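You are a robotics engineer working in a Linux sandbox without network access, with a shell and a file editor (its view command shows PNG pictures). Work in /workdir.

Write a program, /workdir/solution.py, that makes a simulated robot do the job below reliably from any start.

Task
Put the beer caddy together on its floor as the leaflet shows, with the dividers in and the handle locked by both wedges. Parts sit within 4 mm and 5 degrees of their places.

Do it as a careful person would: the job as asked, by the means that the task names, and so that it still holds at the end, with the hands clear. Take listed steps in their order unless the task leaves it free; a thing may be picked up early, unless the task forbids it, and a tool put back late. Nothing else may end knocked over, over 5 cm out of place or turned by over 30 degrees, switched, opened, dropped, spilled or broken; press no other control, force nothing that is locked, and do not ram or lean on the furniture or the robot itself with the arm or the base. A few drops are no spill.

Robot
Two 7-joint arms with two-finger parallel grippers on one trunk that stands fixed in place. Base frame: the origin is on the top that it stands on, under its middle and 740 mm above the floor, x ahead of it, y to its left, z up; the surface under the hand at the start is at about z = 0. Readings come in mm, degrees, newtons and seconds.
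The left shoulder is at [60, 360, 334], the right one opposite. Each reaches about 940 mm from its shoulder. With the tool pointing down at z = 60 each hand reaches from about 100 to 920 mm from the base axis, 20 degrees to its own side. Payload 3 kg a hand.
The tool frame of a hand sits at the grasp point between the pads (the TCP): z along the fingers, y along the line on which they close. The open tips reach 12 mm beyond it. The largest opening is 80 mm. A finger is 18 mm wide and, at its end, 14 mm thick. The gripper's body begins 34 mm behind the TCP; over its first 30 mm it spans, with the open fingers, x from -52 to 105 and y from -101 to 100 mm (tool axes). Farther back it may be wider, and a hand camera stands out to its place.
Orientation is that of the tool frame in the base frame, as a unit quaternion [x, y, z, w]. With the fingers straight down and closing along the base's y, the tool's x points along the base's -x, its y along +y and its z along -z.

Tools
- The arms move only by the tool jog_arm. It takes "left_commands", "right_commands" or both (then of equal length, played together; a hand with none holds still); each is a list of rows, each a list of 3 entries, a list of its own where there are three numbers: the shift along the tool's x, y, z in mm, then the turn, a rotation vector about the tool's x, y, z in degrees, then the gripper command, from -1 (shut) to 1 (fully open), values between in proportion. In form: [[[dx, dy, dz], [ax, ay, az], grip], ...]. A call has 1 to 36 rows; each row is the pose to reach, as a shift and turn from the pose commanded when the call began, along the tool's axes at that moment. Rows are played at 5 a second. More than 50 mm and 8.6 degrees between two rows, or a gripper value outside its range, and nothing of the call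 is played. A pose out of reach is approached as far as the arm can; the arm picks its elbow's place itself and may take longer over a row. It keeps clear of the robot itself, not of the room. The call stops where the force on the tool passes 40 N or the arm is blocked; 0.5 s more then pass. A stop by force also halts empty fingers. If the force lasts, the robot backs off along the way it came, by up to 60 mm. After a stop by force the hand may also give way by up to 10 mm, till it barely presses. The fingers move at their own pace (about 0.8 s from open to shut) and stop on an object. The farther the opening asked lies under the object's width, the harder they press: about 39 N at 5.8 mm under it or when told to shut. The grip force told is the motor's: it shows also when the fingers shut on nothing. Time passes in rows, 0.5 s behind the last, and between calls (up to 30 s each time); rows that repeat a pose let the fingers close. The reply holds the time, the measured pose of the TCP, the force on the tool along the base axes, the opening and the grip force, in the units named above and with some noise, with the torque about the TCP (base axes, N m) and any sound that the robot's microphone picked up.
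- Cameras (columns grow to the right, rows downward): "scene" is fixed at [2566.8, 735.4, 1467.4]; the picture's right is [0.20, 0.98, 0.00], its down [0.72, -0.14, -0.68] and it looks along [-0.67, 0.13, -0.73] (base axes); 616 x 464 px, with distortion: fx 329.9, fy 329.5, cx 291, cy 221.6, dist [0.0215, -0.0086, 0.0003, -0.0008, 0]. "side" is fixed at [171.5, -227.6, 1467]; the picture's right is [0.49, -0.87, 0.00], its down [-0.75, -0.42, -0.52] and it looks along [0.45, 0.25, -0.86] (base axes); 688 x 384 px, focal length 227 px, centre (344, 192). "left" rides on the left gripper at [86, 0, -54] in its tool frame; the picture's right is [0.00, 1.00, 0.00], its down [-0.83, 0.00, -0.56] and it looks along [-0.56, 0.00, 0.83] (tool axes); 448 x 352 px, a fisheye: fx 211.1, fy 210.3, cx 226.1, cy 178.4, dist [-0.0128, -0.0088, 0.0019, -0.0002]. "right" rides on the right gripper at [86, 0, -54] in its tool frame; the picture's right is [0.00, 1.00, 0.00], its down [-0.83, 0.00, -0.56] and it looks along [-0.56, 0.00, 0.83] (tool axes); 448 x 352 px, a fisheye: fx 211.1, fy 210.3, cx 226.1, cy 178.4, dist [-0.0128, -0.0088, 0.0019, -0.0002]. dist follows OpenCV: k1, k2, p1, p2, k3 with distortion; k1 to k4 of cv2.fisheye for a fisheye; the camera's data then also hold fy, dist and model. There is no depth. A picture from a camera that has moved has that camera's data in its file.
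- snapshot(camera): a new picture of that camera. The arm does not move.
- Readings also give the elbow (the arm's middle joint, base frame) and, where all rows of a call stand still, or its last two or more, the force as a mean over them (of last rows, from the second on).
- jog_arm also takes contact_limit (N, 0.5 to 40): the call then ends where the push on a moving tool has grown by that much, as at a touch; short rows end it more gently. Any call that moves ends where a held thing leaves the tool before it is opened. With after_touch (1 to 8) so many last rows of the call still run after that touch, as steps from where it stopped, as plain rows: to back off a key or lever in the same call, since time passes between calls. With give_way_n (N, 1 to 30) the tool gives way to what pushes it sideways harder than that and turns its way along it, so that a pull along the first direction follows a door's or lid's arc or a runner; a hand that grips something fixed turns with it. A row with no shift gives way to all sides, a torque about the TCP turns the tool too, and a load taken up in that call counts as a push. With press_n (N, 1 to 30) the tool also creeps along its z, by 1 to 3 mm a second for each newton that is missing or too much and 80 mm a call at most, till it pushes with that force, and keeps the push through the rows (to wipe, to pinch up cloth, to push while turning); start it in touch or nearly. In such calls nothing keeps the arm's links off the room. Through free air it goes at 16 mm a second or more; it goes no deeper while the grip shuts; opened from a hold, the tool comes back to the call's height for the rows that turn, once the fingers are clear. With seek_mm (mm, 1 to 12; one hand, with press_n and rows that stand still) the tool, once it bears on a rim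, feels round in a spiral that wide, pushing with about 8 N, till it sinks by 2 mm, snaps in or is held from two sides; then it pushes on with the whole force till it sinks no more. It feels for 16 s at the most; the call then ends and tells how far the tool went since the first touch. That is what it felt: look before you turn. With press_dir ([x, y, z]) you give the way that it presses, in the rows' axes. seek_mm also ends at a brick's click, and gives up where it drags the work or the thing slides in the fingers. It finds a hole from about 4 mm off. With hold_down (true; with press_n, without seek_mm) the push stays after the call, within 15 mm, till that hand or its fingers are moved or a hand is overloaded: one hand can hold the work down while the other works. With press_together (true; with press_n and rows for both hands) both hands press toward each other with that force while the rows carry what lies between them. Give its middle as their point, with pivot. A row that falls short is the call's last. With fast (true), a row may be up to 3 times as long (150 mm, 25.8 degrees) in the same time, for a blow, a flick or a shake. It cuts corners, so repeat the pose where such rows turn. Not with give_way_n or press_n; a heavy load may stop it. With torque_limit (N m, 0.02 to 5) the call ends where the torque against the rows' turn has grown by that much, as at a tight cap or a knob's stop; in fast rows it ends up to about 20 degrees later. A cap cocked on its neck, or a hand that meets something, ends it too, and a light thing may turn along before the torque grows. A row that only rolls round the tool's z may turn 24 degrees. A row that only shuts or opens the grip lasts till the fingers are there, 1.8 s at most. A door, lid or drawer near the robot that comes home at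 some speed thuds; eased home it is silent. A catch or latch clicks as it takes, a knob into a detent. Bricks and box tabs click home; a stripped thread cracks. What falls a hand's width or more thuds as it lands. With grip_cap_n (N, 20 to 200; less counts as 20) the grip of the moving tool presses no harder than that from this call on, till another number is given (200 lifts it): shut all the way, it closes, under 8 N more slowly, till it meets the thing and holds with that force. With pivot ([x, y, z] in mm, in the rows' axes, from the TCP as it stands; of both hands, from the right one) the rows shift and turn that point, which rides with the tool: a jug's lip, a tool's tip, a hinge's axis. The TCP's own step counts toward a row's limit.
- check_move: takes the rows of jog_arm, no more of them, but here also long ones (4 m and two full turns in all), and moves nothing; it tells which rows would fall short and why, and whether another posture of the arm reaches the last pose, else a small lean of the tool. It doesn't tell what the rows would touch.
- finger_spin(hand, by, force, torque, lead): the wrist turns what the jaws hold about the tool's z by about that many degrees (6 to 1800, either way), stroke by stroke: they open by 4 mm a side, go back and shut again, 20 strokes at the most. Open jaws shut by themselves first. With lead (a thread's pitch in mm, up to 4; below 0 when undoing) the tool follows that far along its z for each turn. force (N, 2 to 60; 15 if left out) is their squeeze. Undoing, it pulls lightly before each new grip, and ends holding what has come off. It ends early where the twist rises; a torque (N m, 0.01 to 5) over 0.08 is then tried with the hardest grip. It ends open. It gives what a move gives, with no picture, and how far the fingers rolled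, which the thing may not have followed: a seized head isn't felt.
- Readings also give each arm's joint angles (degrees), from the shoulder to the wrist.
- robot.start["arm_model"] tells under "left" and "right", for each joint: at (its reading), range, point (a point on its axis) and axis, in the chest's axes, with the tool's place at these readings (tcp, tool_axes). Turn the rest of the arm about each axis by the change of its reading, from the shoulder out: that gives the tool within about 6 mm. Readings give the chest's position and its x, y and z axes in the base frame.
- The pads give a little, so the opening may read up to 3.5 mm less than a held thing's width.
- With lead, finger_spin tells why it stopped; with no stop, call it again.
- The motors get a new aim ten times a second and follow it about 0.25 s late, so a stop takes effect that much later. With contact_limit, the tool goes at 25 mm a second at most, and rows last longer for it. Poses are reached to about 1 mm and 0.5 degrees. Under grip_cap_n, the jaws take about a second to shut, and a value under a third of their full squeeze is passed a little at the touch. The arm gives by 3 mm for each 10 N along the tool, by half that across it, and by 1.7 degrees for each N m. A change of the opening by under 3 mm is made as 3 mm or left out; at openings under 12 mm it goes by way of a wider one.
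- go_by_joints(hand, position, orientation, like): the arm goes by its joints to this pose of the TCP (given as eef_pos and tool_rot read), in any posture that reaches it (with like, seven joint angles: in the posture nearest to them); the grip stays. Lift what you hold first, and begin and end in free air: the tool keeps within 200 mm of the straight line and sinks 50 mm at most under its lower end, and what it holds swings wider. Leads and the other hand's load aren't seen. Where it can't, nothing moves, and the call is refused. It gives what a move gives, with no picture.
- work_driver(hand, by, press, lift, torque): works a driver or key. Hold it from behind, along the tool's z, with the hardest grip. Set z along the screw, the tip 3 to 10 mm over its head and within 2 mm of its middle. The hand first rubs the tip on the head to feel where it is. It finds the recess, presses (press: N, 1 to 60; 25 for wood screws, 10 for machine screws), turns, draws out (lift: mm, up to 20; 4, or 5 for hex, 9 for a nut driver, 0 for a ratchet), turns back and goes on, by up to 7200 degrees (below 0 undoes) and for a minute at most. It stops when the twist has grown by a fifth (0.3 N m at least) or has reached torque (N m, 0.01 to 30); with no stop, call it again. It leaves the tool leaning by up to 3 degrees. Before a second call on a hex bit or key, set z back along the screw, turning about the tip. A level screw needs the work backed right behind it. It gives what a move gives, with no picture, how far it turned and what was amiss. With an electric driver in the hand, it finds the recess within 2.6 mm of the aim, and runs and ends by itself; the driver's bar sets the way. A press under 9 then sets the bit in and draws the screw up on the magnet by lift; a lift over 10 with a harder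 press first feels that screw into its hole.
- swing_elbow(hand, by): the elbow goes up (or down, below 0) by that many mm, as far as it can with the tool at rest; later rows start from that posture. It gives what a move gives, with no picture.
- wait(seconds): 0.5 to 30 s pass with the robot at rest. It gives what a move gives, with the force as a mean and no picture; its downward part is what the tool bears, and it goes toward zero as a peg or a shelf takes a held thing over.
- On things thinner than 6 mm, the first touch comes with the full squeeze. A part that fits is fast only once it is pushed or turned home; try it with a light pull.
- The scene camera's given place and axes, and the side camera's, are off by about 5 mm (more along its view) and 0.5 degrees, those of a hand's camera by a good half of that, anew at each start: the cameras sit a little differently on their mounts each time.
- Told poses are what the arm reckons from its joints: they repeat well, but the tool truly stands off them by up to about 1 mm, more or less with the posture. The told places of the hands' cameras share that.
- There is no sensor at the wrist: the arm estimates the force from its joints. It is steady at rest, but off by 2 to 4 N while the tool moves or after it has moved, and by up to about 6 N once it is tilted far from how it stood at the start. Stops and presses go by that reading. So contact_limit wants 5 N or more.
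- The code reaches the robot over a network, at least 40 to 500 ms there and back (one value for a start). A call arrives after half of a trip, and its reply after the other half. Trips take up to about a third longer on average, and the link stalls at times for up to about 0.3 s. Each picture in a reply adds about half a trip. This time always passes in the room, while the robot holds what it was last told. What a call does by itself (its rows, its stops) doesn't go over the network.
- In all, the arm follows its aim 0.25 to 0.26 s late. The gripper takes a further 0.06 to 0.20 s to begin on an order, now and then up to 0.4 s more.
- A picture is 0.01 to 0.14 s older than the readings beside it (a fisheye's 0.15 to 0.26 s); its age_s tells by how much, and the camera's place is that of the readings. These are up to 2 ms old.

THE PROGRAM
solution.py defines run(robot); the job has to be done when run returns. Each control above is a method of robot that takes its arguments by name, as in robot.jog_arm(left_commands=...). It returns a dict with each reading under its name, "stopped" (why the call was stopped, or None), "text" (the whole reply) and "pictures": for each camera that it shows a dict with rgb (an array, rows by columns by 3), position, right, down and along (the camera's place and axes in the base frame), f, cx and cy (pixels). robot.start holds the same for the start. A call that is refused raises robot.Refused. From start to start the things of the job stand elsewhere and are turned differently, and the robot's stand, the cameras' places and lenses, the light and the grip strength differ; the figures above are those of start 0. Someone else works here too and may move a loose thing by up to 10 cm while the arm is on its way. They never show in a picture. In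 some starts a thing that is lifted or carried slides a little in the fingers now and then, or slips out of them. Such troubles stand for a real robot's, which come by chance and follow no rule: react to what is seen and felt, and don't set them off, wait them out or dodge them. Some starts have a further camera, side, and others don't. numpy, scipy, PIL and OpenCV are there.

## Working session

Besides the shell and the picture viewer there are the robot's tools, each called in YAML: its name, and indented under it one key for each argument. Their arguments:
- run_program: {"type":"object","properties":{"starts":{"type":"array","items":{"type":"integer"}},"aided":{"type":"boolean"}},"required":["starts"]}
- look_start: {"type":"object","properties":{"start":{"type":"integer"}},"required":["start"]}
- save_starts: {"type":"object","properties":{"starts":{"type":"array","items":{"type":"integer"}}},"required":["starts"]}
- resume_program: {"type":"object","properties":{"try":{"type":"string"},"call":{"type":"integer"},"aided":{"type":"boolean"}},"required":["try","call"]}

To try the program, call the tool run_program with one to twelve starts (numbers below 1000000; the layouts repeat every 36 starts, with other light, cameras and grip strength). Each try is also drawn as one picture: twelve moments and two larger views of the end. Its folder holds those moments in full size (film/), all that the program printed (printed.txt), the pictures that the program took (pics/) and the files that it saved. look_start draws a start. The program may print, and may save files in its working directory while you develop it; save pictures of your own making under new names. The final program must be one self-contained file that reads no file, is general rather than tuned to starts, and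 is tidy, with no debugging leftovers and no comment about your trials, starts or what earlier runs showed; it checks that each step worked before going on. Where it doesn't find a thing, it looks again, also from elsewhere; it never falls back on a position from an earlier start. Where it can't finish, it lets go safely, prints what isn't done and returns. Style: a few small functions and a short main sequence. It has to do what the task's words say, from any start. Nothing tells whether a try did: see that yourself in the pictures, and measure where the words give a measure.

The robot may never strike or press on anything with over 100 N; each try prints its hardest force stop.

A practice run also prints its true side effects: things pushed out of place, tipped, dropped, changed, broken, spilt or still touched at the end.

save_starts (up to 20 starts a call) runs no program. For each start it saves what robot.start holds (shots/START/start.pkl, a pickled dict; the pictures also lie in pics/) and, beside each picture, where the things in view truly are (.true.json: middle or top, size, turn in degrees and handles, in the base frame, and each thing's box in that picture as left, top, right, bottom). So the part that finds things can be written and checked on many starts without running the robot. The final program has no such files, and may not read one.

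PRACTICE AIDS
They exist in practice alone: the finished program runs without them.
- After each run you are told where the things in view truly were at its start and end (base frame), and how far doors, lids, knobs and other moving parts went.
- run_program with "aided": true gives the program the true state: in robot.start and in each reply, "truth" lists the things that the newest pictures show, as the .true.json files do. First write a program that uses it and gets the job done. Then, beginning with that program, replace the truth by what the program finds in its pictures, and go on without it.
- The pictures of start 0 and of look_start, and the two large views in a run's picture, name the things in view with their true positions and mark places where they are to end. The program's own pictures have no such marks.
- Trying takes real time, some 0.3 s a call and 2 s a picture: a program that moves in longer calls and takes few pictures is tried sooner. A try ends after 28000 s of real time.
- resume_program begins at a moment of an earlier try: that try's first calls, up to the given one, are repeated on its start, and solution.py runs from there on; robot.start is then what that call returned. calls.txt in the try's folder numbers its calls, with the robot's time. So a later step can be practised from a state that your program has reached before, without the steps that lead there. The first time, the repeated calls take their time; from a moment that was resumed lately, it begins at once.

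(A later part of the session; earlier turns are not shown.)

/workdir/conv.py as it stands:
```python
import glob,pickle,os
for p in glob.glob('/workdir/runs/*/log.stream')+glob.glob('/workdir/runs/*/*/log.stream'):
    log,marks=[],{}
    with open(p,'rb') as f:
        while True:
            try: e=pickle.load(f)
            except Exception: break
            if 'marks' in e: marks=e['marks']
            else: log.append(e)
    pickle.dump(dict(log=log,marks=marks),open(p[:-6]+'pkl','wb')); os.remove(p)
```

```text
shoved left [-0.4 -0.8 -3.3] [ 0.6 -0.2  0.3 -0.1  0.1  0.3]
shoved right [-0.3 -2.2 -0.6] [-0.3  0.2 -0.0 -0.2 -0.2  0.0]
shoved left [-0.9 -1.2 -0.2] [ 0.3 -0.2  0.1  0.1  0.1 -0.2]
[0.64, 0.6, 0.59] 
wedge (array([ 0.4, -0.3, -0.3,  0.1, -2.0, -0.0]), np.float64(0.64)) [-0.6 -0.6]
[0.64, 0.63, 0.63] 
wedge (array([ 0.0, -0.6, -0.1,  0.2, -0.1, -0.1]), np.float64(0.64)) [-0.6 -0.6]
MB 331 cpu 222 
-------------------------------------------------------------------------------------------------------------------------------------------------------------------------------------------------------------------------------------------------------------------------------------------------------------------------------------------------------------------------------------------------------------------------------------------------------------------------------------------------------------------------------------------------------------------------------------------------------------------------------------------------------------------------------------------------------------------------------------------------------------------------------------------------------------------------------------------------------------------------------------------------------------------------------------------------------------------------------------------------------------------------------------------------------------------------------------------------------------------------------------------------------------------------------------------------------------------------------------------------------------------------------------------------------------------------------------------------------------------------------------------------------------------------------------------------------------------------------------------------------------------------------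-----------------------------

start 69: the program ran to its end; ended at 1728 s after 981 calls; force stops 0; side effects: none; picture: runs/028_start69/film.png
truly, at the start (base frame, mm): end panel middle [850.0, -300.0, 145.0], turned 90.0 degrees; side slat middle [820.0, -110.0, 23.0], turned -90.0 degrees; side slat middle [782.0, -110.0, 23.0], turned -90.0 degrees; side slat middle [744.0, -110.0, 23.0], turned -90.0 degrees; short divider middle [875.0, -130.0, 49.0], turned -90.0 degrees; walnut wedge middle [730.0, -285.0, 36.0], turned 0.0 degrees; end panel middle [270.0, -300.0, 145.0], turned 90.0 degrees; side slat middle [376.0, -110.0, 23.0], turned -90.0 degrees; side slat middle [338.0, -110.0, 23.0], turned -90.0 degrees; side slat middle [300.0, -110.0, 23.0], turned -90.0 degrees; short divider middle [921.0, -130.0, 49.0], turned -90.0 degrees; walnut wedge middle [390.0, -285.0, 36.0], turned -180.0 degrees; long divider middle [225.0, -120.0, 52.0], turned -90.0 degrees; handle bar middle [562.0, -14.0, 9.0], turned 165.0 degrees; caddy leaflet middle [466.0, -418.0, 133.0], turned 180.0 degrees
truly, at the end (base frame, mm): end panel middle [668.0, -165.0, 143.0], turned 180.0 degrees; side slat middle [559.0, -93.0, 75.0], turned 180.0 degrees; side slat middle [559.0, -236.0, 113.0], turned 180.0 degrees; side slat middle [559.0, -236.0, 75.0], turned 0.0 degrees; short divider middle [595.0, -165.0, 63.0], turned -90.0 degrees; walnut wedge middle [685.0, -165.0, 263.0], turned 0.0 degrees; end panel middle [452.0, -164.0, 143.0], turned 0.0 degrees; side slat middle [559.0, -93.0, 37.0], turned 180.0 degrees; side slat middle [559.0, -236.0, 37.0], turned 180.0 degrees; side slat middle [559.0, -93.0, 113.0], turned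 180.0 degrees; short divider middle [526.0, -165.0, 63.0], turned -90.0 degrees; walnut wedge middle [435.0, -164.0, 263.0], turned 180.0 degrees; long divider middle [560.0, -165.0, 60.0], turned 180.0 degrees; handle bar middle [559.0, -165.0, 252.0], turned 180.0 degrees
p.float64(0.57)) [-1.7  1.7]
[0.53, 0.53, 0.53] 
wedge (array([-3.3,  0.0, -0.2,  0.0,  3.7, -0.0]), np.float64(0.53)) [-1.7  1.7]
Setback: a wedge does not stand straight.
shoved left [-2.4 -1.3  0.6] [-0.3  0.2 -0.3  0.1 -0.3  0.3]
shoved right [1.5 1.1 0.1] [ 0.1  1.0 -0.3  0.1  0.2  0.1]
shoved left [-0.8 -1.0  0.8] [ 0.2  0.2 -0.1 -0.0 -0.0 -0.3]
[0.54, 0.5, 0.5] 
wedge (array([-0.0, -0.0,  0.1,  0.0, -1.0, -0.0]), np.float64(0.54)) [-1.7  0.0]
[0.48, 0.46, 0.42] 
wedge (array([ 0.7, -0.2, -0.7,  0.0, -4.4, -0.0]), np.float64(0.48)) [-1.7  0.0]
Setback: a wedge does not stand straight.
shoved left [-1.7 -1.3  0.4] [-0.0 -0.2  0.2  0.1 -0.0 -0.1]
shoved right [3.0 0.6 0.6] [ 0.2  0.1 -0.1  0.1 -0.0  0.2]
shoved left [-0.7 -1.2  1.3] [ 0.4  0.4 -0.2  0.1 -0.2 -0.2]
[0.77, 0.77, 0.77] 
wedge (array([-0.3,  0.1, -0.2, -0.1, -0.1, -0.0]), np.float64(0.77)) [-1.1  0.6]
[0.76, 0.75, 0.73] 
wedge (array([-0.9,  0.0, -0.1, -0.0, -0.2, -0.1]), np.float64(0.76)) [-1.1  0.6]
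MB 330 cpu 212 
------------------------------------------------------------------------------------------------------------------------------------------------------------------------------------------------------------------------------------------------------------------------------------------------------------------------------------------------------------------------------------------------------------------------------------------------------------------------------------------------------------------------------------------------------------------------------------------------------------------------------------------------------------------------------------------------------------------------------------------------------------------------------------------------------------------------------------------------------------------------------------------------------------------------------------------------------------------------------------------------------------------------------------------------------------------------------------------------------------------------------------------------------------------------------------------------------------------------------------------------------------------------------------------------------------------------------------------------------------------------------------------------------------------------------------------------------------------------------------------------------------------------------------------------------------

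start 70: the program ran to its end; ended at 1347 s after 800 calls; force stops 0; side effects: none; picture: runs/028_start70/film.png
truly, at the start (base frame, mm): end panel middle [850.0, -300.0, 145.0], turned 90.0 degrees; side slat middle [820.0, -110.0, 23.0], turned -90.0 degrees; side slat middle [782.0, -110.0, 23.0], turned -90.0 degrees; side slat middle [744.0, -110.0, 23.0], turned -90.0 degrees; short divider middle [875.0, -130.0, 49.0], turned -90.0 degrees; walnut wedge middle [730.0, -285.0, 36.0], turned 0.0 degrees; end panel middle [270.0, -300.0, 145.0], turned 90.0 degrees; side slat middle [376.0, -110.0, 23.0], turned -90.0 degrees; side slat middle [338.0, -110.0, 23.0], turned -90.0 degrees; side slat middle [303.0, -149.0, 19.0], turned -93.0 degrees; short divider middle [921.0, -130.0, 49.0], turned -90.0 degrees; walnut wedge middle [389.0, -285.0, 36.0], turned 180.0 degrees; long divider middle [225.0, -120.0, 52.0], turned -90.0 degrees; handle bar middle [572.0, -31.0, 9.0], turned 170.0 degrees; caddy leaflet middle [554.0, -442.0, 133.0], turned 178.0 degrees; caddy floor middle [560.0, -165.0, 9.0], turned 180.0 degrees
truly, at the end (base frame, mm): end panel middle [668.0, -165.0, 143.0], turned 180.0 degrees; side slat middle [559.0, -93.0, 75.0], turned 180.0 degrees; side slat middle [559.0, -236.0, 113.0], turned 0.0 degrees; side slat middle [559.0, -236.0, 75.0], turned 0.0 degrees; short divider middle [594.0, -165.0, 63.0], turned -90.0 degrees; walnut wedge middle [685.0, -165.0, 262.0], turned 0.0 degrees; end panel middle [452.0, -165.0, 143.0], turned 0.0 degrees; side slat middle [559.0, -236.0, 37.0], turned 180.0 degrees; side slat middle [559.0, -93.0, 37.0], turned 180.0 degrees; side slat middle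 [559.0, -93.0, 113.0], turned 0.0 degrees; short divider middle [526.0, -164.0, 63.0], turned -90.0 degrees; walnut wedge middle [435.0, -164.0, 262.0], turned 180.0 degrees; long divider middle [560.0, -165.0, 60.0], turned 0.0 degrees; handle bar middle [559.0, -165.0, 252.0], turned 180.0 degrees
 [-0.1 -0.0  0.2  0.0 -0.0 -0.0] -0.0
stop [ 2.0  0.0 22.0] nudge [0.0 0.5 0.0] [0.7 0.4 0.9] lag 7.5 sway [1.1 0.6] off [ 0.3  0.3  7.5  0.1 -0.2 -0.1]
[0.55, 0.53, 0.43] in hand 0.66 [-0.3 -0.0 -0.1  0.0 -0.0  0.0] 0.0
stop [ 2.0  0.0 22.0] nudge [ 0.0 -0.5  0.0] [ 0.4 -0.2 -0.7] lag -0.1 sway [0.6 0.6] off [-0.1 -1.2 -0.1 -0.0 -0.2 -0.0]
placed [ 1.0 -0.3 -0.7 -0.3 -3.0  0.1] 0.54 [0.6 0.0]
  #763 stopped in row 14 (right hand): the force on the tool changed by as much as was asked; the commanded pose now lies on the row's line, as far along as the tool got
pressed [ 0.6 -2.2  3.6] -0.1
shoved left [-0.2 -2.2 -1.0] [-0.5 -0.3  0.3  0.2 -0.2  0.1]
shoved right [ 3.2 -1.3 -1.8] [-0.2  0.2 -0.2  0.1 -0.3  0.1]
shoved left [-0.1 -1.5 -2.4] [ 0.0 -0.3  0.1  0.1  0.0  0.2]
[0.79, 0.79, 0.78] 
wedge (array([-0.6, -0.0,  0.1, -0.0, -1.5, -0.0]), np.float64(0.79)) [-1.7  0.6]
[0.8, 0.78, 0.77] 
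wedge (array([-0.4,  0.1,  0.1, -0.1, -1.8, -0.0]), np.float64(0.8)) [-1.7  0.6]
MB 330 cpu 217 
------------------------------------------------------------------------------------------------------------------------------------------------------------------------------------------------------------------------------------------------------------------------------------------------------------------------------------------------------------------------------------------------------------------------------------------------------------------------------------------------------------------------------------------------------------------------------------------------------------------------------------------------------------------------------------------------------------------------------------------------------------------------------------------------------------------------------------------------------------------------------------------------------------------------------------------------------------------------------------------------------------------------------------------------------------------------------------------------------------------------------------------------------------------------------------------------------------------------------------------------------------------------------------------------------------------------------------------------------------------------------------------------------------------------------------------------------------------------------------------------------------------------------------------------------------

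start 71: the program ran to its end; ended at 1484 s after 795 calls; force stops 0; side effects: none; picture: runs/028_start71/film.png
truly, at the start (base frame, mm): end panel middle [850.0, -300.0, 145.0], turned 90.0 degrees; side slat middle [820.0, -110.0, 23.0], turned -90.0 degrees; side slat middle [782.0, -110.0, 23.0], turned -90.0 degrees; side slat middle [744.0, -110.0, 23.0], turned -90.0 degrees; short divider middle [875.0, -130.0, 49.0], turned -90.0 degrees; walnut wedge middle [730.0, -285.0, 36.0], turned 0.0 degrees; end panel middle [270.0, -300.0, 145.0], turned 90.0 degrees; side slat middle [376.0, -110.0, 23.0], turned -90.0 degrees; side slat middle [338.0, -110.0, 23.0], turned -90.0 degrees; side slat middle [283.0, -75.0, 19.0], turned -80.0 degrees; short divider middle [921.0, -130.0, 49.0], turned -90.0 degrees; walnut wedge middle [390.0, -285.0, 36.0], turned -180.0 degrees; long divider middle [225.0, -120.0, 52.0], turned -90.0 degrees; handle bar middle [567.0, -37.0, 9.0], turned 174.0 degrees; caddy leaflet middle [594.0, -430.0, 133.0], turned -179.0 degrees; caddy floor middle [560.0, -165.0, 9.0], turned 180.0 degrees
truly, at the end (base frame, mm): end panel middle [668.0, -165.0, 143.0], turned 180.0 degrees; side slat middle [560.0, -94.0, 113.0], turned 180.0 degrees; side slat middle [559.0, -237.0, 113.0], turned 0.0 degrees; side slat middle [559.0, -237.0, 75.0], turned 0.0 degrees; short divider middle [595.0, -165.0, 63.0], turned -90.0 degrees; walnut wedge middle [685.0, -165.0, 262.0], turned 0.0 degrees; end panel middle [452.0, -165.0, 143.0], turned 0.0 degrees; side slat middle [559.0, -93.0, 37.0], turned 180.0 degrees; side slat middle [559.0, -236.0, 37.0], turned 180.0 degrees; side slat middle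 [560.0, -94.0, 75.0], turned 0.0 degrees; short divider middle [526.0, -165.0, 63.0], turned -90.0 degrees; walnut wedge middle [435.0, -164.0, 262.0], turned 180.0 degrees; long divider middle [561.0, -165.0, 60.0], turned 0.0 degrees; handle bar middle [559.0, -165.0, 252.0], turned 0.0 degrees
.6, 0.49, 0.47] in hand 0.66 [-0.2 -0.1  0.1  0.0 -0.0 -0.0] -0.0
stop [ 3.0  0.0 35.0] nudge [0.0 0.0 0.0] [ 0.7  0.4 -0.6] lag 0.8 sway [ 0.6 -0.6] off [ 0.0 -0.1  0.8 -0.0  0.2 -0.1]
in hand 0.7 [-0.2  0.1 -0.1  0.0  0.0  0.0] 0.0
stop [ 2.0  0.0 22.0] nudge [0.0 0.0 0.0] [1.8 0.5 1.0] lag 0.5 sway [ 0.6 -0.6] off [ 0.1 -0.1  0.4 -0.0  0.2 -0.1]
placed [ 0.3 -0.3 -0.3 -0.1 -2.0  0.1] 0.54 [0.6 0.0]
  #759 stopped in row 14 (right hand): the force on the tool changed by as much as was asked; the commanded pose now lies on the row's line, as far along as the tool got
pressed [1.4 0.8 2.8] -0.1
shoved left [-1.3 -1.4 -0.9] [-0.5 -0.2  0.3 -0.1  0.2  0.0]
shoved right [3.1 0.1 0.5] [-0.1  0.1  0.2  0.1  0.1 -0.2]
shoved left [ 0.0 -2.1 -2.3] [-0.0  0.3 -0.3  0.1  0.1 -0.2]
[0.7, 0.67, 0.67] 
wedge (array([-0.3,  0.0, -0.1,  0.0, -0.7, -0.1]), np.float64(0.7)) [-1.1  0.6]
[0.8, 0.78, 0.77] 
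wedge (array([-0.5,  0.2, -0.0, -0.0, -1.3, -0.1]), np.float64(0.8)) [-1.1  0.6]
MB 332 cpu 202 
------------------------------------------------------------------------------------------------------------------------------------------------------------------------------------------------------------------------------------------------------------------------------------------------------------------------------------------------------------------------------------------------------------------------------------------------------------------------------------------------------------------------------------------------------------------------------------------------------------------------------------------------------------------------------------------------------------------------------------------------------------------------------------------------------------------------------------------------------------------------------------------------------------------------------------------------------------------------------------------------------------------------------------------------------------------------------------------------------------------------------------------------------------------------------------------------------------------------------------------------------------------------------------------------------------------------------------------------------------------------------------------------------------------------------------------------------------------------------------------------------------------------------------------------------------

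start 72: the program ran to its end; ended at 1522 s after 791 calls; force stops 0; side effects: none; picture: runs/028_start72/film.png
truly, at the start (base frame, mm): end panel middle [850.0, -300.0, 145.0], turned 90.0 degrees; side slat middle [819.0, -131.0, 20.0], turned -90.0 degrees; side slat middle [782.0, -110.0, 23.0], turned -90.0 degrees; side slat middle [744.0, -110.0, 23.0], turned -90.0 degrees; short divider middle [875.0, -130.0, 49.0], turned -90.0 degrees; walnut wedge middle [730.0, -285.0, 36.0], turned 0.0 degrees; end panel middle [270.0, -300.0, 145.0], turned 90.0 degrees; side slat middle [376.0, -110.0, 23.0], turned -90.0 degrees; side slat middle [338.0, -110.0, 23.0], turned -90.0 degrees; side slat middle [300.0, -110.0, 23.0], turned -90.0 degrees; short divider middle [921.0, -130.0, 49.0], turned -90.0 degrees; walnut wedge middle [390.0, -285.0, 36.0], turned -180.0 degrees; long divider middle [225.0, -120.0, 52.0], turned -90.0 degrees; handle bar middle [582.0, -15.0, 9.0], turned 171.0 degrees; caddy leaflet middle [571.0, -422.0, 133.0], turned 179.0 degrees; caddy floor middle [560.0, -165.0, 9.0], turned 180.0 degrees
truly, at the end (base frame, mm): end panel middle [668.0, -165.0, 143.0], turned 180.0 degrees; side slat middle [559.0, -237.0, 113.0], turned 180.0 degrees; side slat middle [559.0, -94.0, 75.0], turned 180.0 degrees; side slat middle [559.0, -237.0, 75.0], turned 180.0 degrees; short divider middle [595.0, -165.0, 63.0], turned -90.0 degrees; walnut wedge middle [685.0, -166.0, 263.0], turned 0.0 degrees; end panel middle [452.0, -165.0, 143.0], turned 0.0 degrees; side slat middle [559.0, -93.0, 37.0], turned 180.0 degrees; side slat middle [559.0, -236.0, 37.0], turned 180.0 degrees; side slat middle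 [559.0, -93.0, 113.0], turned 180.0 degrees; short divider middle [526.0, -165.0, 63.0], turned -90.0 degrees; walnut wedge middle [435.0, -165.0, 262.0], turned 180.0 degrees; long divider middle [560.0, -165.0, 60.0], turned 0.0 degrees; handle bar middle [558.0, -165.0, 252.0], turned 180.0 degrees
4  0.1 -0.1  0.0  0.0 -0.0] 0.02
stop [ 2.0  0.0 22.0] nudge [0.0 0.0 0.0] [-0.6  4.6  2.6] lag 8.5 sway [ 0.0 -1.1] off [ 0.3 -0.7  8.5  0.0  0.1 -0.1]
[0.46, 0.38, 0.36] in hand 0.62 [ 0.6 -0.2  0.0  0.1  0.0  0.0] -0.0
stop [ 2.0  0.0 22.0] nudge [0.0 0.0 0.0] [-0.1  2.8  1.3] lag -0.2 sway [ 0.6 -1.1] off [ 0.7  0.3 -0.2  0.1  0.1 -0.1]
placed [ 0.8  0.0 -0.1 -0.1 -1.2  0.0] 0.65 [ 0.0 -1.7]
  #754 stopped in row 14 (right hand): the force on the tool changed by as much as was asked; the commanded pose now lies on the row's line, as far along as the tool got
pressed [0.3 1.5 2.2] 0.3
shoved left [ 0.9 -1.9 -1.4] [-0.2  0.1 -0.1 -0.1 -0.0 -0.1]
shoved right [ 2.1  2.4 -1.3] [-0.4 -0.5 -0.6 -0.1 -0.2  0.2]
shoved left [-0.9  0.1  1.2] [ 0.5  0.3 -0.2  0.0 -0.0 -0.0]
[0.61, 0.59, 0.58] 
wedge (array([-0.2,  0.4, -0.5, -0.2, -1.3, -0.0]), np.float64(0.61)) [-1.1  0.0]
[0.82, 0.82, 0.82] 
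wedge (array([-0.7, -0.0, -0.1,  0.0, -0.1, -0.1]), np.float64(0.82)) [-1.1  0.0]
MB 313 cpu 247 
------------------------------------------------------------------------------------------------------------------------------------------------------------------------------------------------------------------------------------------------------------------------------------------------------------------------------------------------------------------------------------------------------------------------------------------------------------------------------------------------------------------------------------------------------------------------------------------------------------------------------------------------------------------------------------------------------------------------------------------------------------------------------------------------------------------------------------------------------------------------------------------------------------------------------------------------------------------------------------------------------------------------------------------------------------------------------------------------------------------------------------------------------------------------------------------------------------------------------------------------------------------------------------------------------------------------------------------------------------------------------------------------------------------------------------------------------------------------------------------------------------------------------------------------------------

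start 73: the program ran to its end; ended at 1534 s after 912 calls; force stops 0; side effects: none; picture: runs/028_start73/film.png
truly, at the start (base frame, mm): end panel middle [850.0, -300.0, 145.0], turned 90.0 degrees; side slat middle [820.0, -110.0, 23.0], turned -90.0 degrees; side slat middle [782.0, -110.0, 23.0], turned -90.0 degrees; side slat middle [744.0, -110.0, 23.0], turned -90.0 degrees; short divider middle [875.0, -130.0, 49.0], turned -90.0 degrees; walnut wedge middle [730.0, -285.0, 36.0], turned 0.0 degrees; end panel middle [270.0, -300.0, 145.0], turned 90.0 degrees; side slat middle [376.0, -110.0, 23.0], turned -90.0 degrees; side slat middle [338.0, -110.0, 23.0], turned -90.0 degrees; side slat middle [261.0, -166.0, 19.0], turned -93.0 degrees; short divider middle [921.0, -130.0, 49.0], turned -90.0 degrees; walnut wedge middle [390.0, -285.0, 36.0], turned -180.0 degrees; long divider middle [225.0, -120.0, 52.0], turned -90.0 degrees; handle bar middle [555.0, -21.0, 9.0], turned 174.0 degrees; caddy floor middle [560.0, -165.0, 9.0], turned 180.0 degrees; caddy leaflet middle [578.0, -430.0, 133.0], turned 177.0 degrees
truly, at the end (base frame, mm): end panel middle [668.0, -165.0, 143.0], turned 180.0 degrees; side slat middle [560.0, -93.0, 113.0], turned 180.0 degrees; side slat middle [560.0, -236.0, 113.0], turned 0.0 degrees; side slat middle [559.0, -236.0, 75.0], turned 0.0 degrees; short divider middle [595.0, -166.0, 63.0], turned -90.0 degrees; walnut wedge middle [685.0, -164.0, 262.0], turned 0.0 degrees; end panel middle [452.0, -165.0, 143.0], turned 0.0 degrees; side slat middle [559.0, -93.0, 37.0], turned 0.0 degrees; side slat middle [559.0, -236.0, 37.0], turned 180.0 degrees; side slat middle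 [560.0, -93.0, 75.0], turned 0.0 degrees; short divider middle [527.0, -165.0, 63.0], turned -90.0 degrees; walnut wedge middle [435.0, -164.0, 263.0], turned -180.0 degrees; long divider middle [561.0, -165.0, 60.0], turned 0.0 degrees; handle bar middle [559.0, -164.0, 252.0], turned 0.0 degrees
and 0.57 [-0.0  0.1 -0.1  0.0 -0.0  0.0] -0.02
stop [ 3.0  0.0 35.0] nudge [0.0 0.0 0.0] [ 0.6  1.0 -0.7] lag 0.2 sway [0.0 0.6] off [-0.2 -0.5  0.2  0.2  0.2  0.0]
[0.35, 0.32, 0.26] in hand 0.54 [-0.3 -0.1  0.0  0.1  0.0  0.0] 0.02
stop [ 2.0  0.0 22.0] nudge [0.0 0.0 0.0] [-0.4  0.6  0.8] lag 0.2 sway [0.0 0.0] off [-0.4 -0.4  0.1  0.2  0.2  0.0]
placed [ 0.4 -0.2 -0.7 -0.5 -1.1 -0.0] 0.36 [0.0 0.0]
  #875 stopped in row 14 (right hand): the force on the tool changed by as much as was asked; the commanded pose now lies on the row's line, as far along as the tool got
pressed [0.1 1.4 1.5] 1.0
shoved left [-1.8  1.0 -0.7] [ 0.5 -0.0  0.2  0.0 -0.1  0.3]
shoved right [1.8 0.9 0.7] [-0.0 -0.2 -0.4 -0.0 -0.2 -0.1]
shoved left [-1.2  0.1  1.3] [-0.2 -0.4  0.5 -0.0  0.3 -0.1]
[0.74, 0.74, 0.74] 
wedge (array([-0.4, -0.0, -0.2,  0.0, -0.2, -0.0]), np.float64(0.74)) [0.0 0.0]
[0.71, 0.71, 0.62] 
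wedge (array([ 0.7,  0.2, -0.5, -0.1, -2.2, -0.0]), np.float64(0.71)) [0.0 0.0]
MB 331 cpu 247 
------------------------------------------------------------------------------------------------------------------------------------------------------------------------------------------------------------------------------------------------------------------------------------------------------------------------------------------------------------------------------------------------------------------------------------------------------------------------------------------------------------------------------------------------------------------------------------------------------------------------------------------------------------------------------------------------------------------------------------------------------------------------------------------------------------------------------------------------------------------------------------------------------------------------------------------------------------------------------------------------------------------------------------------------------------------------------------------------------------------------------------------------------------------------------------------------------------------------------------------------------------------------------------------------------------------------------------------------------------------------------------------------------------------------------------------------------------------------------------------------------------------------------------------------------------

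start 74: the program ran to its end; ended at 1407 s after 817 calls; force stops 0; side effects: none; picture: runs/028_start74/film.png
truly, at the start (base frame, mm): end panel middle [850.0, -300.0, 145.0], turned 90.0 degrees; side slat middle [820.0, -110.0, 23.0], turned -90.0 degrees; side slat middle [782.0, -110.0, 23.0], turned -90.0 degrees; side slat middle [744.0, -110.0, 23.0], turned -90.0 degrees; short divider middle [875.0, -130.0, 49.0], turned -90.0 degrees; walnut wedge middle [730.0, -285.0, 36.0], turned 0.0 degrees; end panel middle [270.0, -300.0, 145.0], turned 90.0 degrees; side slat middle [376.0, -110.0, 23.0], turned -90.0 degrees; side slat middle [338.0, -110.0, 23.0], turned -90.0 degrees; side slat middle [300.0, -110.0, 23.0], turned -90.0 degrees; short divider middle [921.0, -130.0, 49.0], turned -90.0 degrees; walnut wedge middle [390.0, -285.0, 36.0], turned -180.0 degrees; long divider middle [225.0, -120.0, 52.0], turned -90.0 degrees; handle bar middle [557.0, -29.0, 9.0], turned -176.0 degrees; caddy leaflet middle [578.0, -424.0, 133.0], turned -179.0 degrees; caddy floor middle [560.0, -165.0, 9.0], turned 180.0 degrees
truly, at the end (base frame, mm): end panel middle [668.0, -166.0, 143.0], turned 180.0 degrees; side slat middle [560.0, -94.0, 75.0], turned 180.0 degrees; side slat middle [560.0, -237.0, 113.0], turned 180.0 degrees; side slat middle [560.0, -237.0, 75.0], turned 0.0 degrees; short divider middle [595.0, -165.0, 63.0], turned -90.0 degrees; walnut wedge middle [685.0, -166.0, 262.0], turned 0.0 degrees; end panel middle [452.0, -165.0, 143.0], turned 0.0 degrees; side slat middle [559.0, -94.0, 37.0], turned 0.0 degrees; side slat middle [559.0, -237.0, 37.0], turned 180.0 degrees; side slat middle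 [560.0, -94.0, 113.0], turned 0.0 degrees; short divider middle [526.0, -165.0, 63.0], turned -90.0 degrees; walnut wedge middle [435.0, -165.0, 262.0], turned 180.0 degrees; long divider middle [561.0, -166.0, 60.0], turned 0.0 degrees; handle bar middle [559.0, -165.0, 252.0], turned 0.0 degrees
nd 0.66 [-0.0  0.1 -0.2 -0.0 -0.0  0.0] -0.01
stop [ 3.0  0.0 35.0] nudge [0.0 0.0 0.0] [-0.7  1.9  1.7] lag 0.0 sway [0.6 0.0] off [-0.4  0.3  0.0 -0.2 -0.0  0.2]
[0.4, 0.34, 0.33] in hand 0.65 [-0.1 -0.1 -0.1  0.0  0.0  0.0] 0.04
stop [ 2.0  0.0 22.0] nudge [0.0 0.0 0.0] [ 0.6  1.9 -0.6] lag 0.0 sway [0.6 0.0] off [-0.0 -0.0  0.0 -0.2 -0.0  0.2]
placed [ 0.7 -0.6 -0.4 -0.2 -2.4 -0.0] 0.72 [0.0 0.0]
  #781 stopped in row 14 (right hand): the force on the tool changed by as much as was asked; the commanded pose now lies on the row's line, as far along as the tool got
pressed [0.9 0.7 1.9] -0.0
shoved left [-2.4 -0.8  0.5] [ 0.1  0.2  0.4 -0.1 -0.1  0.1]
shoved right [1.7 0.3 1.2] [-0.2 -0.1 -0.1  0.3 -0.1 -0.0]
shoved left [-1.2 -1.0 -0.8] [ 0.8 -0.1  0.7 -0.0 -0.2  0.2]
[0.76, 0.76, 0.73] 
wedge (array([-0.1,  0.5, -0.5, -0.1, -1.2, -0.1]), np.float64(0.76)) [-1.7  0.6]
[0.7, 0.7, 0.68] 
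wedge (array([-0.7,  0.1, -0.3, -0.1, -2.3, -0.0]), np.float64(0.7)) [-1.7  0.6]
MB 332 cpu 225 
------------------------------------------------------------------------------------------------------------------------------------------------------------------------------------------------------------------------------------------------------------------------------------------------------------------------------------------------------------------------------------------------------------------------------------------------------------------------------------------------------------------------------------------------------------------------------------------------------------------------------------------------------------------------------------------------------------------------------------------------------------------------------------------------------------------------------------------------------------------------------------------------------------------------------------------------------------------------------------------------------------------------------------------------------------------------------------------------------------------------------------------------------------------------------------------------------------------------------------------------------------------------------------------------------------------------------------------------------------------------------------------------------------------------------------------------------------------------------------------------------------------------------------------------------------

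start 75: the program ran to its end; ended at 1383 s after 785 calls; force stops 0; side effects: none; picture: runs/028_start75/film.png
truly, at the start (base frame, mm): end panel middle [850.0, -300.0, 145.0], turned 90.0 degrees; side slat middle [820.0, -110.0, 23.0], turned -90.0 degrees; side slat middle [782.0, -110.0, 23.0], turned -90.0 degrees; side slat middle [744.0, -110.0, 23.0], turned -90.0 degrees; short divider middle [875.0, -130.0, 49.0], turned -90.0 degrees; walnut wedge middle [730.0, -285.0, 36.0], turned 0.0 degrees; end panel middle [270.0, -300.0, 145.0], turned 90.0 degrees; side slat middle [376.0, -110.0, 23.0], turned -90.0 degrees; side slat middle [338.0, -110.0, 23.0], turned -90.0 degrees; side slat middle [265.0, -93.0, 19.0], turned -89.0 degrees; short divider middle [921.0, -130.0, 49.0], turned -90.0 degrees; walnut wedge middle [389.0, -285.0, 36.0], turned 180.0 degrees; long divider middle [225.0, -120.0, 52.0], turned -90.0 degrees; handle bar middle [583.0, 8.0, 9.0], turned -177.0 degrees; caddy leaflet middle [572.0, -437.0, 133.0], turned 180.0 degrees; caddy floor middle [560.0, -165.0, 9.0], turned 180.0 degrees
truly, at the end (base frame, mm): end panel middle [668.0, -165.0, 143.0], turned 180.0 degrees; side slat middle [559.0, -93.0, 113.0], turned 180.0 degrees; side slat middle [559.0, -237.0, 113.0], turned 0.0 degrees; side slat middle [559.0, -237.0, 75.0], turned 0.0 degrees; short divider middle [594.0, -165.0, 63.0], turned -90.0 degrees; walnut wedge middle [685.0, -165.0, 263.0], turned 0.0 degrees; end panel middle [452.0, -165.0, 143.0], turned 0.0 degrees; side slat middle [559.0, -94.0, 37.0], turned 180.0 degrees; side slat middle [559.0, -237.0, 37.0], turned 180.0 degrees; side slat middle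 [559.0, -94.0, 75.0], turned 180.0 degrees; short divider middle [526.0, -165.0, 63.0], turned -90.0 degrees; walnut wedge middle [435.0, -165.0, 262.0], turned 180.0 degrees; long divider middle [560.0, -165.0, 60.0], turned 0.0 degrees; handle bar middle [559.0, -165.0, 252.0], turned 180.0 degrees
66 [-0.4  0.2 -0.1 -0.0  0.0  0.0] -0.04
stop [ 3.0  0.0 35.0] nudge [0.0 0.0 0.0] [0.2 0.6 1.3] lag -0.8 sway [ 5.0 -0.6] off [-0.3  0.4 -0.8  0.1  0.0  0.1]
[0.51, 0.44, 0.38] in hand 0.65 [ 0.0  0.1 -0.0  0.1  0.0  0.0] -0.0
stop [ 2.0  0.0 22.0] nudge [0.0 0.0 0.0] [-0.2 -0.2  0.7] lag 0.1 sway [ 5.0 -0.6] off [0.6 0.5 0.1 0.2 0.0 0.1]
placed [ 1.6 -0.5  7.2  0.2  0.5  0.3] 0.63 [ 4.4 -0.6]
  #748 stopped in row 14 (right hand): the force on the tool changed by as much as was asked; the commanded pose now lies on the row's line, as far along as the tool got
pressed [ 0.1 -0.8  1.2] -1.0
shoved left [-1.6  0.1  1.4] [ 0.3  0.1  0.1 -0.0 -0.0 -0.0]
shoved right [ 3.6 -0.1 -0.2] [-0.4 -0.6  0.1 -0.0  0.0  0.2]
shoved left [0.1 0.6 1.3] [ 0.4  0.1  0.2  0.1 -0.1 -0.1]
[0.74, 0.72, 0.72] 
wedge (array([-0.1, -0.0, -0.0, -0.1, -1.3, -0.2]), np.float64(0.74)) [-1.7  0.6]
[0.78, 0.77, 0.76] 
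wedge (array([-0.6,  0.0,  0.1, -0.1, -0.3, -0.0]), np.float64(0.78)) [-1.7  0.6]
MB 329 cpu 202 
------------------------------------------------------------------------------------------------------------------------------------------------------------------------------------------------------------------------------------------------------------------------------------------------------------------------------------------------------------------------------------------------------------------------------------------------------------------------------------------------------------------------------------------------------------------------------------------------------------------------------------------------------------------------------------------------------------------------------------------------------------------------------------------------------------------------------------------------------------------------------------------------------------------------------------------------------------------------------------------------------------------------------------------------------------------------------------------------------------------------------------------------------------------------------------------------------------------------------------------------------------------------------------------------------------------------------------------------------------------------------------------------------------------------------------------------------------------------------------------------------------------------------------------------------------

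start 76: the program ran to its end; ended at 1716 s after 841 calls; force stops 0; side effects: none; picture: runs/028_start76/film.png
truly, at the start (base frame, mm): end panel middle [850.0, -300.0, 145.0], turned 90.0 degrees; side slat middle [820.0, -110.0, 23.0], turned -90.0 degrees; side slat middle [782.0, -110.0, 23.0], turned -90.0 degrees; side slat middle [744.0, -110.0, 23.0], turned -90.0 degrees; short divider middle [875.0, -130.0, 49.0], turned -90.0 degrees; walnut wedge middle [730.0, -285.0, 36.0], turned 0.0 degrees; end panel middle [270.0, -300.0, 145.0], turned 90.0 degrees; side slat middle [376.0, -110.0, 23.0], turned -90.0 degrees; side slat middle [338.0, -110.0, 23.0], turned -90.0 degrees; side slat middle [300.0, -110.0, 23.0], turned -90.0 degrees; short divider middle [921.0, -130.0, 49.0], turned -90.0 degrees; walnut wedge middle [390.0, -285.0, 36.0], turned -180.0 degrees; long divider middle [225.0, -120.0, 52.0], turned -90.0 degrees; handle bar middle [556.0, -22.0, 9.0], turned -175.0 degrees; caddy leaflet middle [583.0, -428.0, 133.0], turned 179.0 degrees; caddy floor middle [560.0, -165.0, 9.0], turned 180.0 degrees
truly, at the end (base frame, mm): end panel middle [668.0, -165.0, 143.0], turned 180.0 degrees; side slat middle [559.0, -93.0, 75.0], turned -180.0 degrees; side slat middle [560.0, -236.0, 113.0], turned 0.0 degrees; side slat middle [559.0, -237.0, 75.0], turned 180.0 degrees; short divider middle [595.0, -165.0, 63.0], turned -90.0 degrees; walnut wedge middle [685.0, -165.0, 262.0], turned 0.0 degrees; end panel middle [452.0, -165.0, 143.0], turned 0.0 degrees; side slat middle [559.0, -93.0, 37.0], turned 180.0 degrees; side slat middle [559.0, -236.0, 37.0], turned 180.0 degrees; side slat middle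 [560.0, -93.0, 113.0], turned 180.0 degrees; short divider middle [527.0, -164.0, 63.0], turned -90.0 degrees; walnut wedge middle [434.0, -165.0, 262.0], turned 180.0 degrees; long divider middle [561.0, -165.0, 60.0], turned 0.0 degrees; handle bar middle [559.0, -165.0, 252.0], turned 0.0 degrees
0.0] 0.05
in hand 0.75 [ 0.4 -0.1 -0.0  0.0 -0.0  0.0] 0.0
stop [ 3.0  0.0 35.0] nudge [0.0 0.0 0.0] [-0.1  0.0 -0.1] lag 0.6 sway [0.6 0.0] off [ 0.3 -0.5  0.5  0.3 -0.2  0.1]
in hand 0.72 [-0.1 -0.1  0.0  0.1 -0.0 -0.0] 0.06
stop [ 2.0  0.0 22.0] nudge [0.0 0.0 0.0] [ 0.7 -0.1  0.9] lag 0.4 sway [0.6 0.0] off [-0.2 -0.3  0.3  0.4 -0.2  0.1]
placed [ 0.6 -0.2 -0.4 -0.1 -1.2  0.0] 0.49 [0.0 0.0]
  #804 stopped in row 14 (right hand): the force on the tool changed by as much as was asked; the commanded pose now lies on the row's line, as far along as the tool got
pressed [-0.1 -0.4  2.1] -0.1
shoved left [-2.4 -3.5  0.1] [ 0.6  0.1  0.3 -0.1 -0.1  0.2]
shoved right [ 1.7  0.6 -1.1] [-0.1  0.0 -0.3  0.0 -0.3 -0.1]
shoved left [-0.5 -0.4  0.4] [ 0.5 -0.2 -0.3  0.0 -0.0  0.1]
[0.84, 0.84, 0.82] 
wedge (array([ 0.7,  0.0,  0.0, -0.1, -1.9, -0.0]), np.float64(0.84)) [0.6 0.0]
[0.71, 0.71, 0.71] 
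wedge (array([ 0.3, -0.1, -0.4,  0.1, -0.2, -0.0]), np.float64(0.71)) [0.6 0.0]
MB 350 cpu 202 
------------------------------------------------------------------------------------------------------------------------------------------------------------------------------------------------------------------------------------------------------------------------------------------------------------------------------------------------------------------------------------------------------------------------------------------------------------------------------------------------------------------------------------------------------------------------------------------------------------------------------------------------------------------------------------------------------------------------------------------------------------------------------------------------------------------------------------------------------------------------------------------------------------------------------------------------------------------------------------------------------------------------------------------------------------------------------------------------------------------------------------------------------------------------------------------------------------------------------------------------------------------------------------------------------------------------------------------------------------------------------------------------------------------------------------------------------------------------------------------------------------------------------------------------------------

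start 77: the program ran to its end; ended at 1274 s after 792 calls; force stops 0; side effects: none; picture: runs/028_start77/film.png
truly, at the start (base frame, mm): end panel middle [850.0, -300.0, 145.0], turned 90.0 degrees; side slat middle [820.0, -110.0, 23.0], turned -90.0 degrees; side slat middle [782.0, -110.0, 23.0], turned -90.0 degrees; side slat middle [744.0, -110.0, 23.0], turned -90.0 degrees; short divider middle [875.0, -130.0, 49.0], turned -90.0 degrees; walnut wedge middle [730.0, -285.0, 36.0], turned 0.0 degrees; end panel middle [270.0, -300.0, 145.0], turned 90.0 degrees; side slat middle [376.0, -110.0, 23.0], turned -90.0 degrees; side slat middle [338.0, -110.0, 23.0], turned -90.0 degrees; side slat middle [261.0, -155.0, 19.0], turned -90.0 degrees; short divider middle [921.0, -130.0, 49.0], turned -90.0 degrees; walnut wedge middle [390.0, -285.0, 36.0], turned -180.0 degrees; long divider middle [225.0, -120.0, 52.0], turned -90.0 degrees; handle bar middle [564.0, -19.0, 9.0], turned 176.0 degrees; caddy floor middle [560.0, -165.0, 9.0], turned 180.0 degrees; caddy leaflet middle [608.0, -425.0, 133.0], turned -179.0 degrees
truly, at the end (base frame, mm): end panel middle [668.0, -165.0, 143.0], turned 180.0 degrees; side slat middle [560.0, -93.0, 113.0], turned 180.0 degrees; side slat middle [559.0, -237.0, 113.0], turned 0.0 degrees; side slat middle [559.0, -237.0, 75.0], turned 180.0 degrees; short divider middle [595.0, -165.0, 63.0], turned -90.0 degrees; walnut wedge middle [685.0, -166.0, 262.0], turned 0.0 degrees; end panel middle [452.0, -164.0, 143.0], turned 0.0 degrees; side slat middle [559.0, -93.0, 37.0], turned 0.0 degrees; side slat middle [559.0, -237.0, 37.0], turned 180.0 degrees; side slat middle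 [560.0, -94.0, 75.0], turned 180.0 degrees; short divider middle [527.0, -165.0, 63.0], turned -90.0 degrees; walnut wedge middle [434.0, -165.0, 262.0], turned 180.0 degrees; long divider middle [561.0, -165.0, 60.0], turned 0.0 degrees; handle bar middle [559.0, -165.0, 252.0], turned 180.0 degrees
in hand 0.72 [0.2 0.1 0.0 0.0 0.0 0.0] 0.0
stop [ 3.0  0.0 35.0] nudge [0.0 0.0 0.0] [-1.3 -0.2  4.0] lag 0.5 sway [1.1 0.0] off [ 0.1 -0.0  0.5 -0.1  0.0  0.0]
[0.35, 0.32, 0.23] in hand 0.6 [ 0.1  0.1 -0.3  0.0 -0.0  0.0] 0.03
stop [ 2.0  0.0 22.0] nudge [0.0 0.0 0.0] [-4.1  0.0  1.8] lag -0.3 sway [1.1 0.0] off [ 0.1  0.1 -0.3 -0.0  0.1  0.0]
placed [ 0.4  0.0 -0.7  0.0 -1.0 -0.1] 0.48 [0.6 0.0]
  #756 stopped in row 14 (right hand): the force on the tool changed by as much as was asked; the commanded pose now lies on the row's line, as far along as the tool got
pressed [0.1 0.3 4.6] -0.2
shoved left [-0.8  0.4  0.6] [-0.6 -0.3  0.2 -0.1  0.1  0.1]
shoved right [0.7 1.4 2.2] [-0.6 -0.2 -0.1 -0.0 -0.1  0.2]
shoved left [-0.4  0.9  2.3] [-0.2  0.4  0.3  0.1 -0.1 -0.1]
[0.72, 0.72, 0.7] 
wedge (array([ 0.1,  0.1, -0.0, -0.0, -2.1, -0.0]), np.float64(0.72)) [-1.1  0.6]
[0.69, 0.68, 0.67] 
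wedge (array([-0.8,  0.1, -0.4, -0.0, -0.7, -0.1]), np.float64(0.69)) [-1.1  0.6]
MB 332 cpu 217 
------------------------------------------------------------------------------------------------------------------------------------------------------------------------------------------------------------------------------------------------------------------------------------------------------------------------------------------------------------------------------------------------------------------------------------------------------------------------------------------------------------------------------------------------------------------------------------------------------------------------------------------------------------------------------------------------------------------------------------------------------------------------------------------------------------------------------------------------------------------------------------------------------------------------------------------------------------------------------------------------------------------------------------------------------------------------------------------------------------------------------------------------------------------------------------------------------------------------------------------------------------------------------------------------------------------------------------------------------------------------------------------------------------------------------------------------------------------------------------------------------------------------------------------------------------
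```

```bash
cd /workdir && python conv.py && python dg.py '028_*' | cut -c1-900
```

```text
028_start66 [2@142] #177t [3@186] RRR [4@249] RR [5@309] #359t [6@368] RR [9@529] hand0.6[0,1,-5,0,5,0] placed0.72[0,0,28,0,1,0] #577t pressed [ 2.0 -0.1 2.4] -1.3 [10@579] !!the part is no longer where it was seen. [12@710] centre 2.0 [-1.7 1.7] #737t lag9.0 #743t lag8.5 #749t lag9.2 #755t lag8.4 #761t lag9.2 #767t lag9.1 #773t lag9.2 #779t lag8.1 #785t lag9.4 #791t lag9.3 !!the part does not go in. centre 2.8 [-2.2 1.7] slid [ 2.3 -0.7 0.0] 0.0 centre -0.4 [-0.6 0.6] #847t pressed [2.0 0.4 2.5] -0.2 [13@849] centre 0.5 [-1.1 1.7] #888t pressed [ 0.5 -0.7 0.0] -0.9 wedge (array([ 0.1, 0.2, -0.3, -0.1, -2.8, -0.0]), np.float64(0.78)) [-1.7 0.6] wedge (array([-0.8, 0.1, -0.3, -0.1, 0.4, -0.1]), np.float64(0.72)) [-1.7 0.6]
028_start67 [2@143] #178t [4@244] RRR [5@307] R [10@561] #606t lag6.7 [11@621] !!the part is no longer where it was seen. #659t !!the fingers missed the part. #696t !!the fingers missed the part. #734t !!the fingers missed the part. lag0.1sw[10, 8] [12@813] centre 0.9 [ 9.4 -1.7] slid [ 1.5 1.6 -0.5] 0.0 centre 1.1 [0.0 0.6] #869t pressed [ 0.9 1.5 -0.4] -0.4 [13@871] centre 0.9 [0.0 0.0] #910t pressed [2.5 1.5 2.9] -0.4 wedge (array([-0.3, 0.0, -0.2, -0.0, -0.8, -0.0]), np.float64(0.78)) [-0.6 0.0] wedge (array([-0.2, -0.4, -0.1, 0.0, -1.1, -0.1]), np.float64(0.8)) [-0.6 0.0]
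028_start68 [-1@51] !!the part is no longer where it was seen. [3@219] RRRR [4@284] RRR [5@346] R [10@600] hand0.81[1,0,-5,0,-2,0] [11@660] lag0.3sw[9, 9] lag-0.2sw[10, 8] lag0.5sw[10, -1] lag0.0sw[10, -1] [12@708] centre 0.7 [ 0.0 -3.3] placed0.2[1,0,8,0,0,0] #748t pressed [ 3.2 -1.8 1.8] 0.2 [13@750] centre -0.5 [-0.6 0.0] #789t pressed [-0.5 -0.9 0.6] 0.1 wedge (array([ 0.4, -0.3, -0.3, 0.1, -2.0, -0.0]), np.float64(0.64)) [-0.6 -0.6] wedge (array([ 0.0, -0.6, -0.1, 0.2, -0.1, -0.1]), np.float64(0.64)) [-0.6 -0.6]
028_start69 [3@188] RRRR [4@253] RR #304t [6@369] R [8@484] #503t #508t lag109.9 placed0.67[0,10,-1,-10,0,0] [11@641] lag0.7sw[9, 8] lag-0.0sw[9, 9] lag0.1sw[9, 8] [12@688] centre 0.6 [3.3 1.1] #728t pressed [-1.6 0.1 3.2] 0.1 [13@730] centre 0.6 [2.8 1.1] placed0.73[2,0,10,0,2,0] #770t pressed [ 0.6 -1.3 0.7] 0.0 wedge (array([ 0.7, 0.1, -0.4, -0.0, -3.9, -0.1]), np.float64(0.78)) [-1.7 0.6] !!a wedge does not stand straight. wedge (array([-0.9, -0.3, -0.1, -0.0, -2.1, -0.0]), np.float64(0.57)) [-1.7 1.7] wedge (array([-3.3, 0.0, -0.2, 0.0, 3.7, -0.0]), np.float64(0.53)) [-1.7 1.7] !!a wedge does not stand straight. wedge (array([-0.0, -0.0, 0.1, 0.0, -1.0, -0.0]), np.float64(0.54)) [-1.7 0.0] wedge (array([ 0.7, -0.2, -0.7, 0.0, -4.4, -0.0]), np.float64(0.48)) [-1.7 0.0] !!a wedge does not stand straight. wedge (array([-0.3, 0.1, -0.2, -0.1, -0.1, -0.0]), np.float64(0.77)) [-1.1 0.6] w
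028_start70 [2@144] RR #195t [4@247] RR [5@307] #355t [11@616] lag-0.3sw[9, 7] [12@663] centre 1.3 [-1.1 1.7] #703t pressed [ 1.1 -1.1 1.2] 0.3 [13@705] centre 1.2 [-1.7 1.7] #731t lag7.6 #737t lag7.6 #743t lag7.5 placed0.54[1,0,-1,0,-3,0] #763t pressed [ 0.6 -2.2 3.6] -0.1 wedge (array([-0.6, -0.0, 0.1, -0.0, -1.5, -0.0]), np.float64(0.79)) [-1.7 0.6] wedge (array([-0.4, 0.1, 0.1, -0.1, -1.8, -0.0]), np.float64(0.8)) [-1.7 0.6]
028_start71 [4@244] RR [5@304] #311t [6@363] R [8@477] placed0.62[1,-9,-1,10,0,0] [11@629] hand0.81[-2,0,-6,0,3,0] lag0.4sw[8, -1] [12@677] centre 1.0 [-0.6 1.7] #717t pressed [-0.8 -0.5 0.8] 0.2 [13@719] centre 1.8 [-1.1 1.7] #759t pressed [1.4 0.8 2.8] -0.1 wedge (array([-0.3, 0.0, -0.1, 0.0, -0.7, -0.1]), np.float64(0.7)) [-1.1 0.6] wedge (array([-0.5, 0.2, -0.0, -0.0, -1.3, -0.1]), np.float64(0.8)) [-1.1 0.6]
028_start72 [4@245] RR [5@305] #353t [6@362] #368t R [11@619] lag0.6sw[9, 0] [12@666] centre 0.4 [-0.6 1.1] #706t pressed [ 2.5 -0.9 2.4] 0.2 [13@708] centre 0.9 [-1.1 1.7] #735t lag8.5 #754t pressed [0.3 1.5 2.2] 0.3 wedge (array([-0.2, 0.4, -0.5, -0.2, -1.3, -0.0]), np.float64(0.61)) [-1.1 0.0] wedge (array([-0.7, -0.0, -0.1, 0.0, -0.1, -0.1]), np.float64(0.82)) [-1.1 0.0]
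028_start73 [-1@52] #60 stopped in row 7 (right hand): the held thing left the tool; the comma !!the part slipped out of the fingers. #96 stopped in row 9 (right hand): the held thing left the tool; the comma !!the part slipped out of the fingers. [3@263] RR #312t [4@321] RRR [10@640] hand0.71[0,0,-5,0,2,0] [11@699] hand0.89[0,0,-8,0,4,0] lag0.1sw[10, 9] lag0.1sw[10, 10] lag-0.1sw[10, -2] [12@745] centre 2.9 [10.5 0.0] slid [-1.2 -2.2 0.3] 0.0 centre 3.4 [9.4 0.0] slid [-1.6 -2.1 0.8] 0.0 centre -3.5 [ 1.1 -7.2] slid [-0.4 -0.4 0.5] 0.0 centre 0.8 [ 1.1 -2.2] #833t pressed [0.0 0.7 2.0] -0.3 [13@835] centre 1.1 [1.1 0.0] placed0.36[0,0,-1,0,-1,0] #875t pressed [0.1 1.4 1.5] 1.0 wedge (array([-0.4, -0.0, -0.2, 0.0, -0.2, -0.0]), np.float64(0.74)) [0.0 0.0] wedge (array([ 0.7, 0.2, -0.5, -0.1, -2.2, -0.0]), np.float64(0.71)) [0.0 0.0]
028_start74 [3@188] RR [4@246] RRR [5@309] R [10@561] hand0.84[-6,0,1,0,5,0] [11@620] lag0.4sw[9, 9] lag1.0sw[9, 0] lag0.4sw[8, -1] [12@667] centre 0.4 [7.2 0.6] slid [ 0.1 -0.5 3.0] 0.0 centre 4.8 [8.3 0.0] slid [-0.3 -1.8 -0.6] 0.0 centre 0.1 [-1.1 0.6] #739t pressed [-0.1 -1.1 0.9] -0.2 [13@741] centre 0.3 [-1.7 0.6] #781t pressed [0.9 0.7 1.9] -0.0 wedge (array([-0.1, 0.5, -0.5, -0.1, -1.2, -0.1]), np.float64(0.76)) [-1.7 0.6] wedge (array([-0.7, 0.1, -0.3, -0.1, -2.3, -0.0]), np.float64(0.7)) [-1.7 0.6]
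028_start75 [3@188] RRR [4@250] RR [5@311] RR [11@620] lag1.3sw[9, 8] lag-0.3sw[8, -1] lag0.5sw[9, 8] [12@666] centre 1.1 [3.3 1.7] #706t pressed [0.0 1.4 2.2] -0.5 [13@708] centre 1.7 [3.3 1.1] placed0.63[2,0,7,0,0,0] #748t pressed [ 0.1 -0.8 1.2] -1.0 wedge (array([-0.1, -0.0, -0.0, -0.1, -1.3, -0.2]), np.float64(0.74)) [-1.7 0.6] wedge (array([-0.6, 0.0, 0.1, -0.1, -0.3, -0.0]), np.float64(0.78)) [-1.7 0.6]
028_start76 [0@75] #97t lag11.1 [3@196] hand0.82[1,-1,4,0,-6,0] lag15.6 [4@259] RR [10@570] !!the part is no longer where it was seen. R [11@660] lag0.5sw[10, 9] lag-0.6sw[10, 9] lag-0.2sw[10, 8] lag-0.4sw[10, 1] [12@706] centre -0.1 [7.2 0.0] slid [-1.2 -2.1 -1.5] 0.0 centre 0.4 [0.6 0.0] #762t pressed [-0.6 -1.3 1.6] -0.1 [13@764] centre 0.6 [0.6 0.0] #804t pressed [-0.1 -0.4 2.1] -0.1 wedge (array([ 0.7, 0.0, 0.0, -0.1, -1.9, -0.0]), np.float64(0.84)) [0.6 0.0] wedge (array([ 0.3, -0.1, -0.4, 0.1, -0.2, -0.0]), np.float64(0.71)) [0.6 0.0]
028_start77 [2@143] #178t [3@187] RR [4@245] RRR [5@307] RR [8@482] lag3.7 [12@674] centre 0.4 [-1.7 1.7] #714t pressed [-0.5 -1.4 3.6] 0.0 [13@716] centre 0.6 [-1.7 1.1] #756t pressed [0.1 0.3 4.6] -0.2 wedge (array([ 0.1, 0.1, -0.0, -0.0, -2.1, -0.0]), np.float64(0.72)) [-1.1 0.6] wedge (array([-0.8, 0.1, -0.4, -0.0, -0.7, -0.1]), np.float64(0.69)) [-1.1 0.6]
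```

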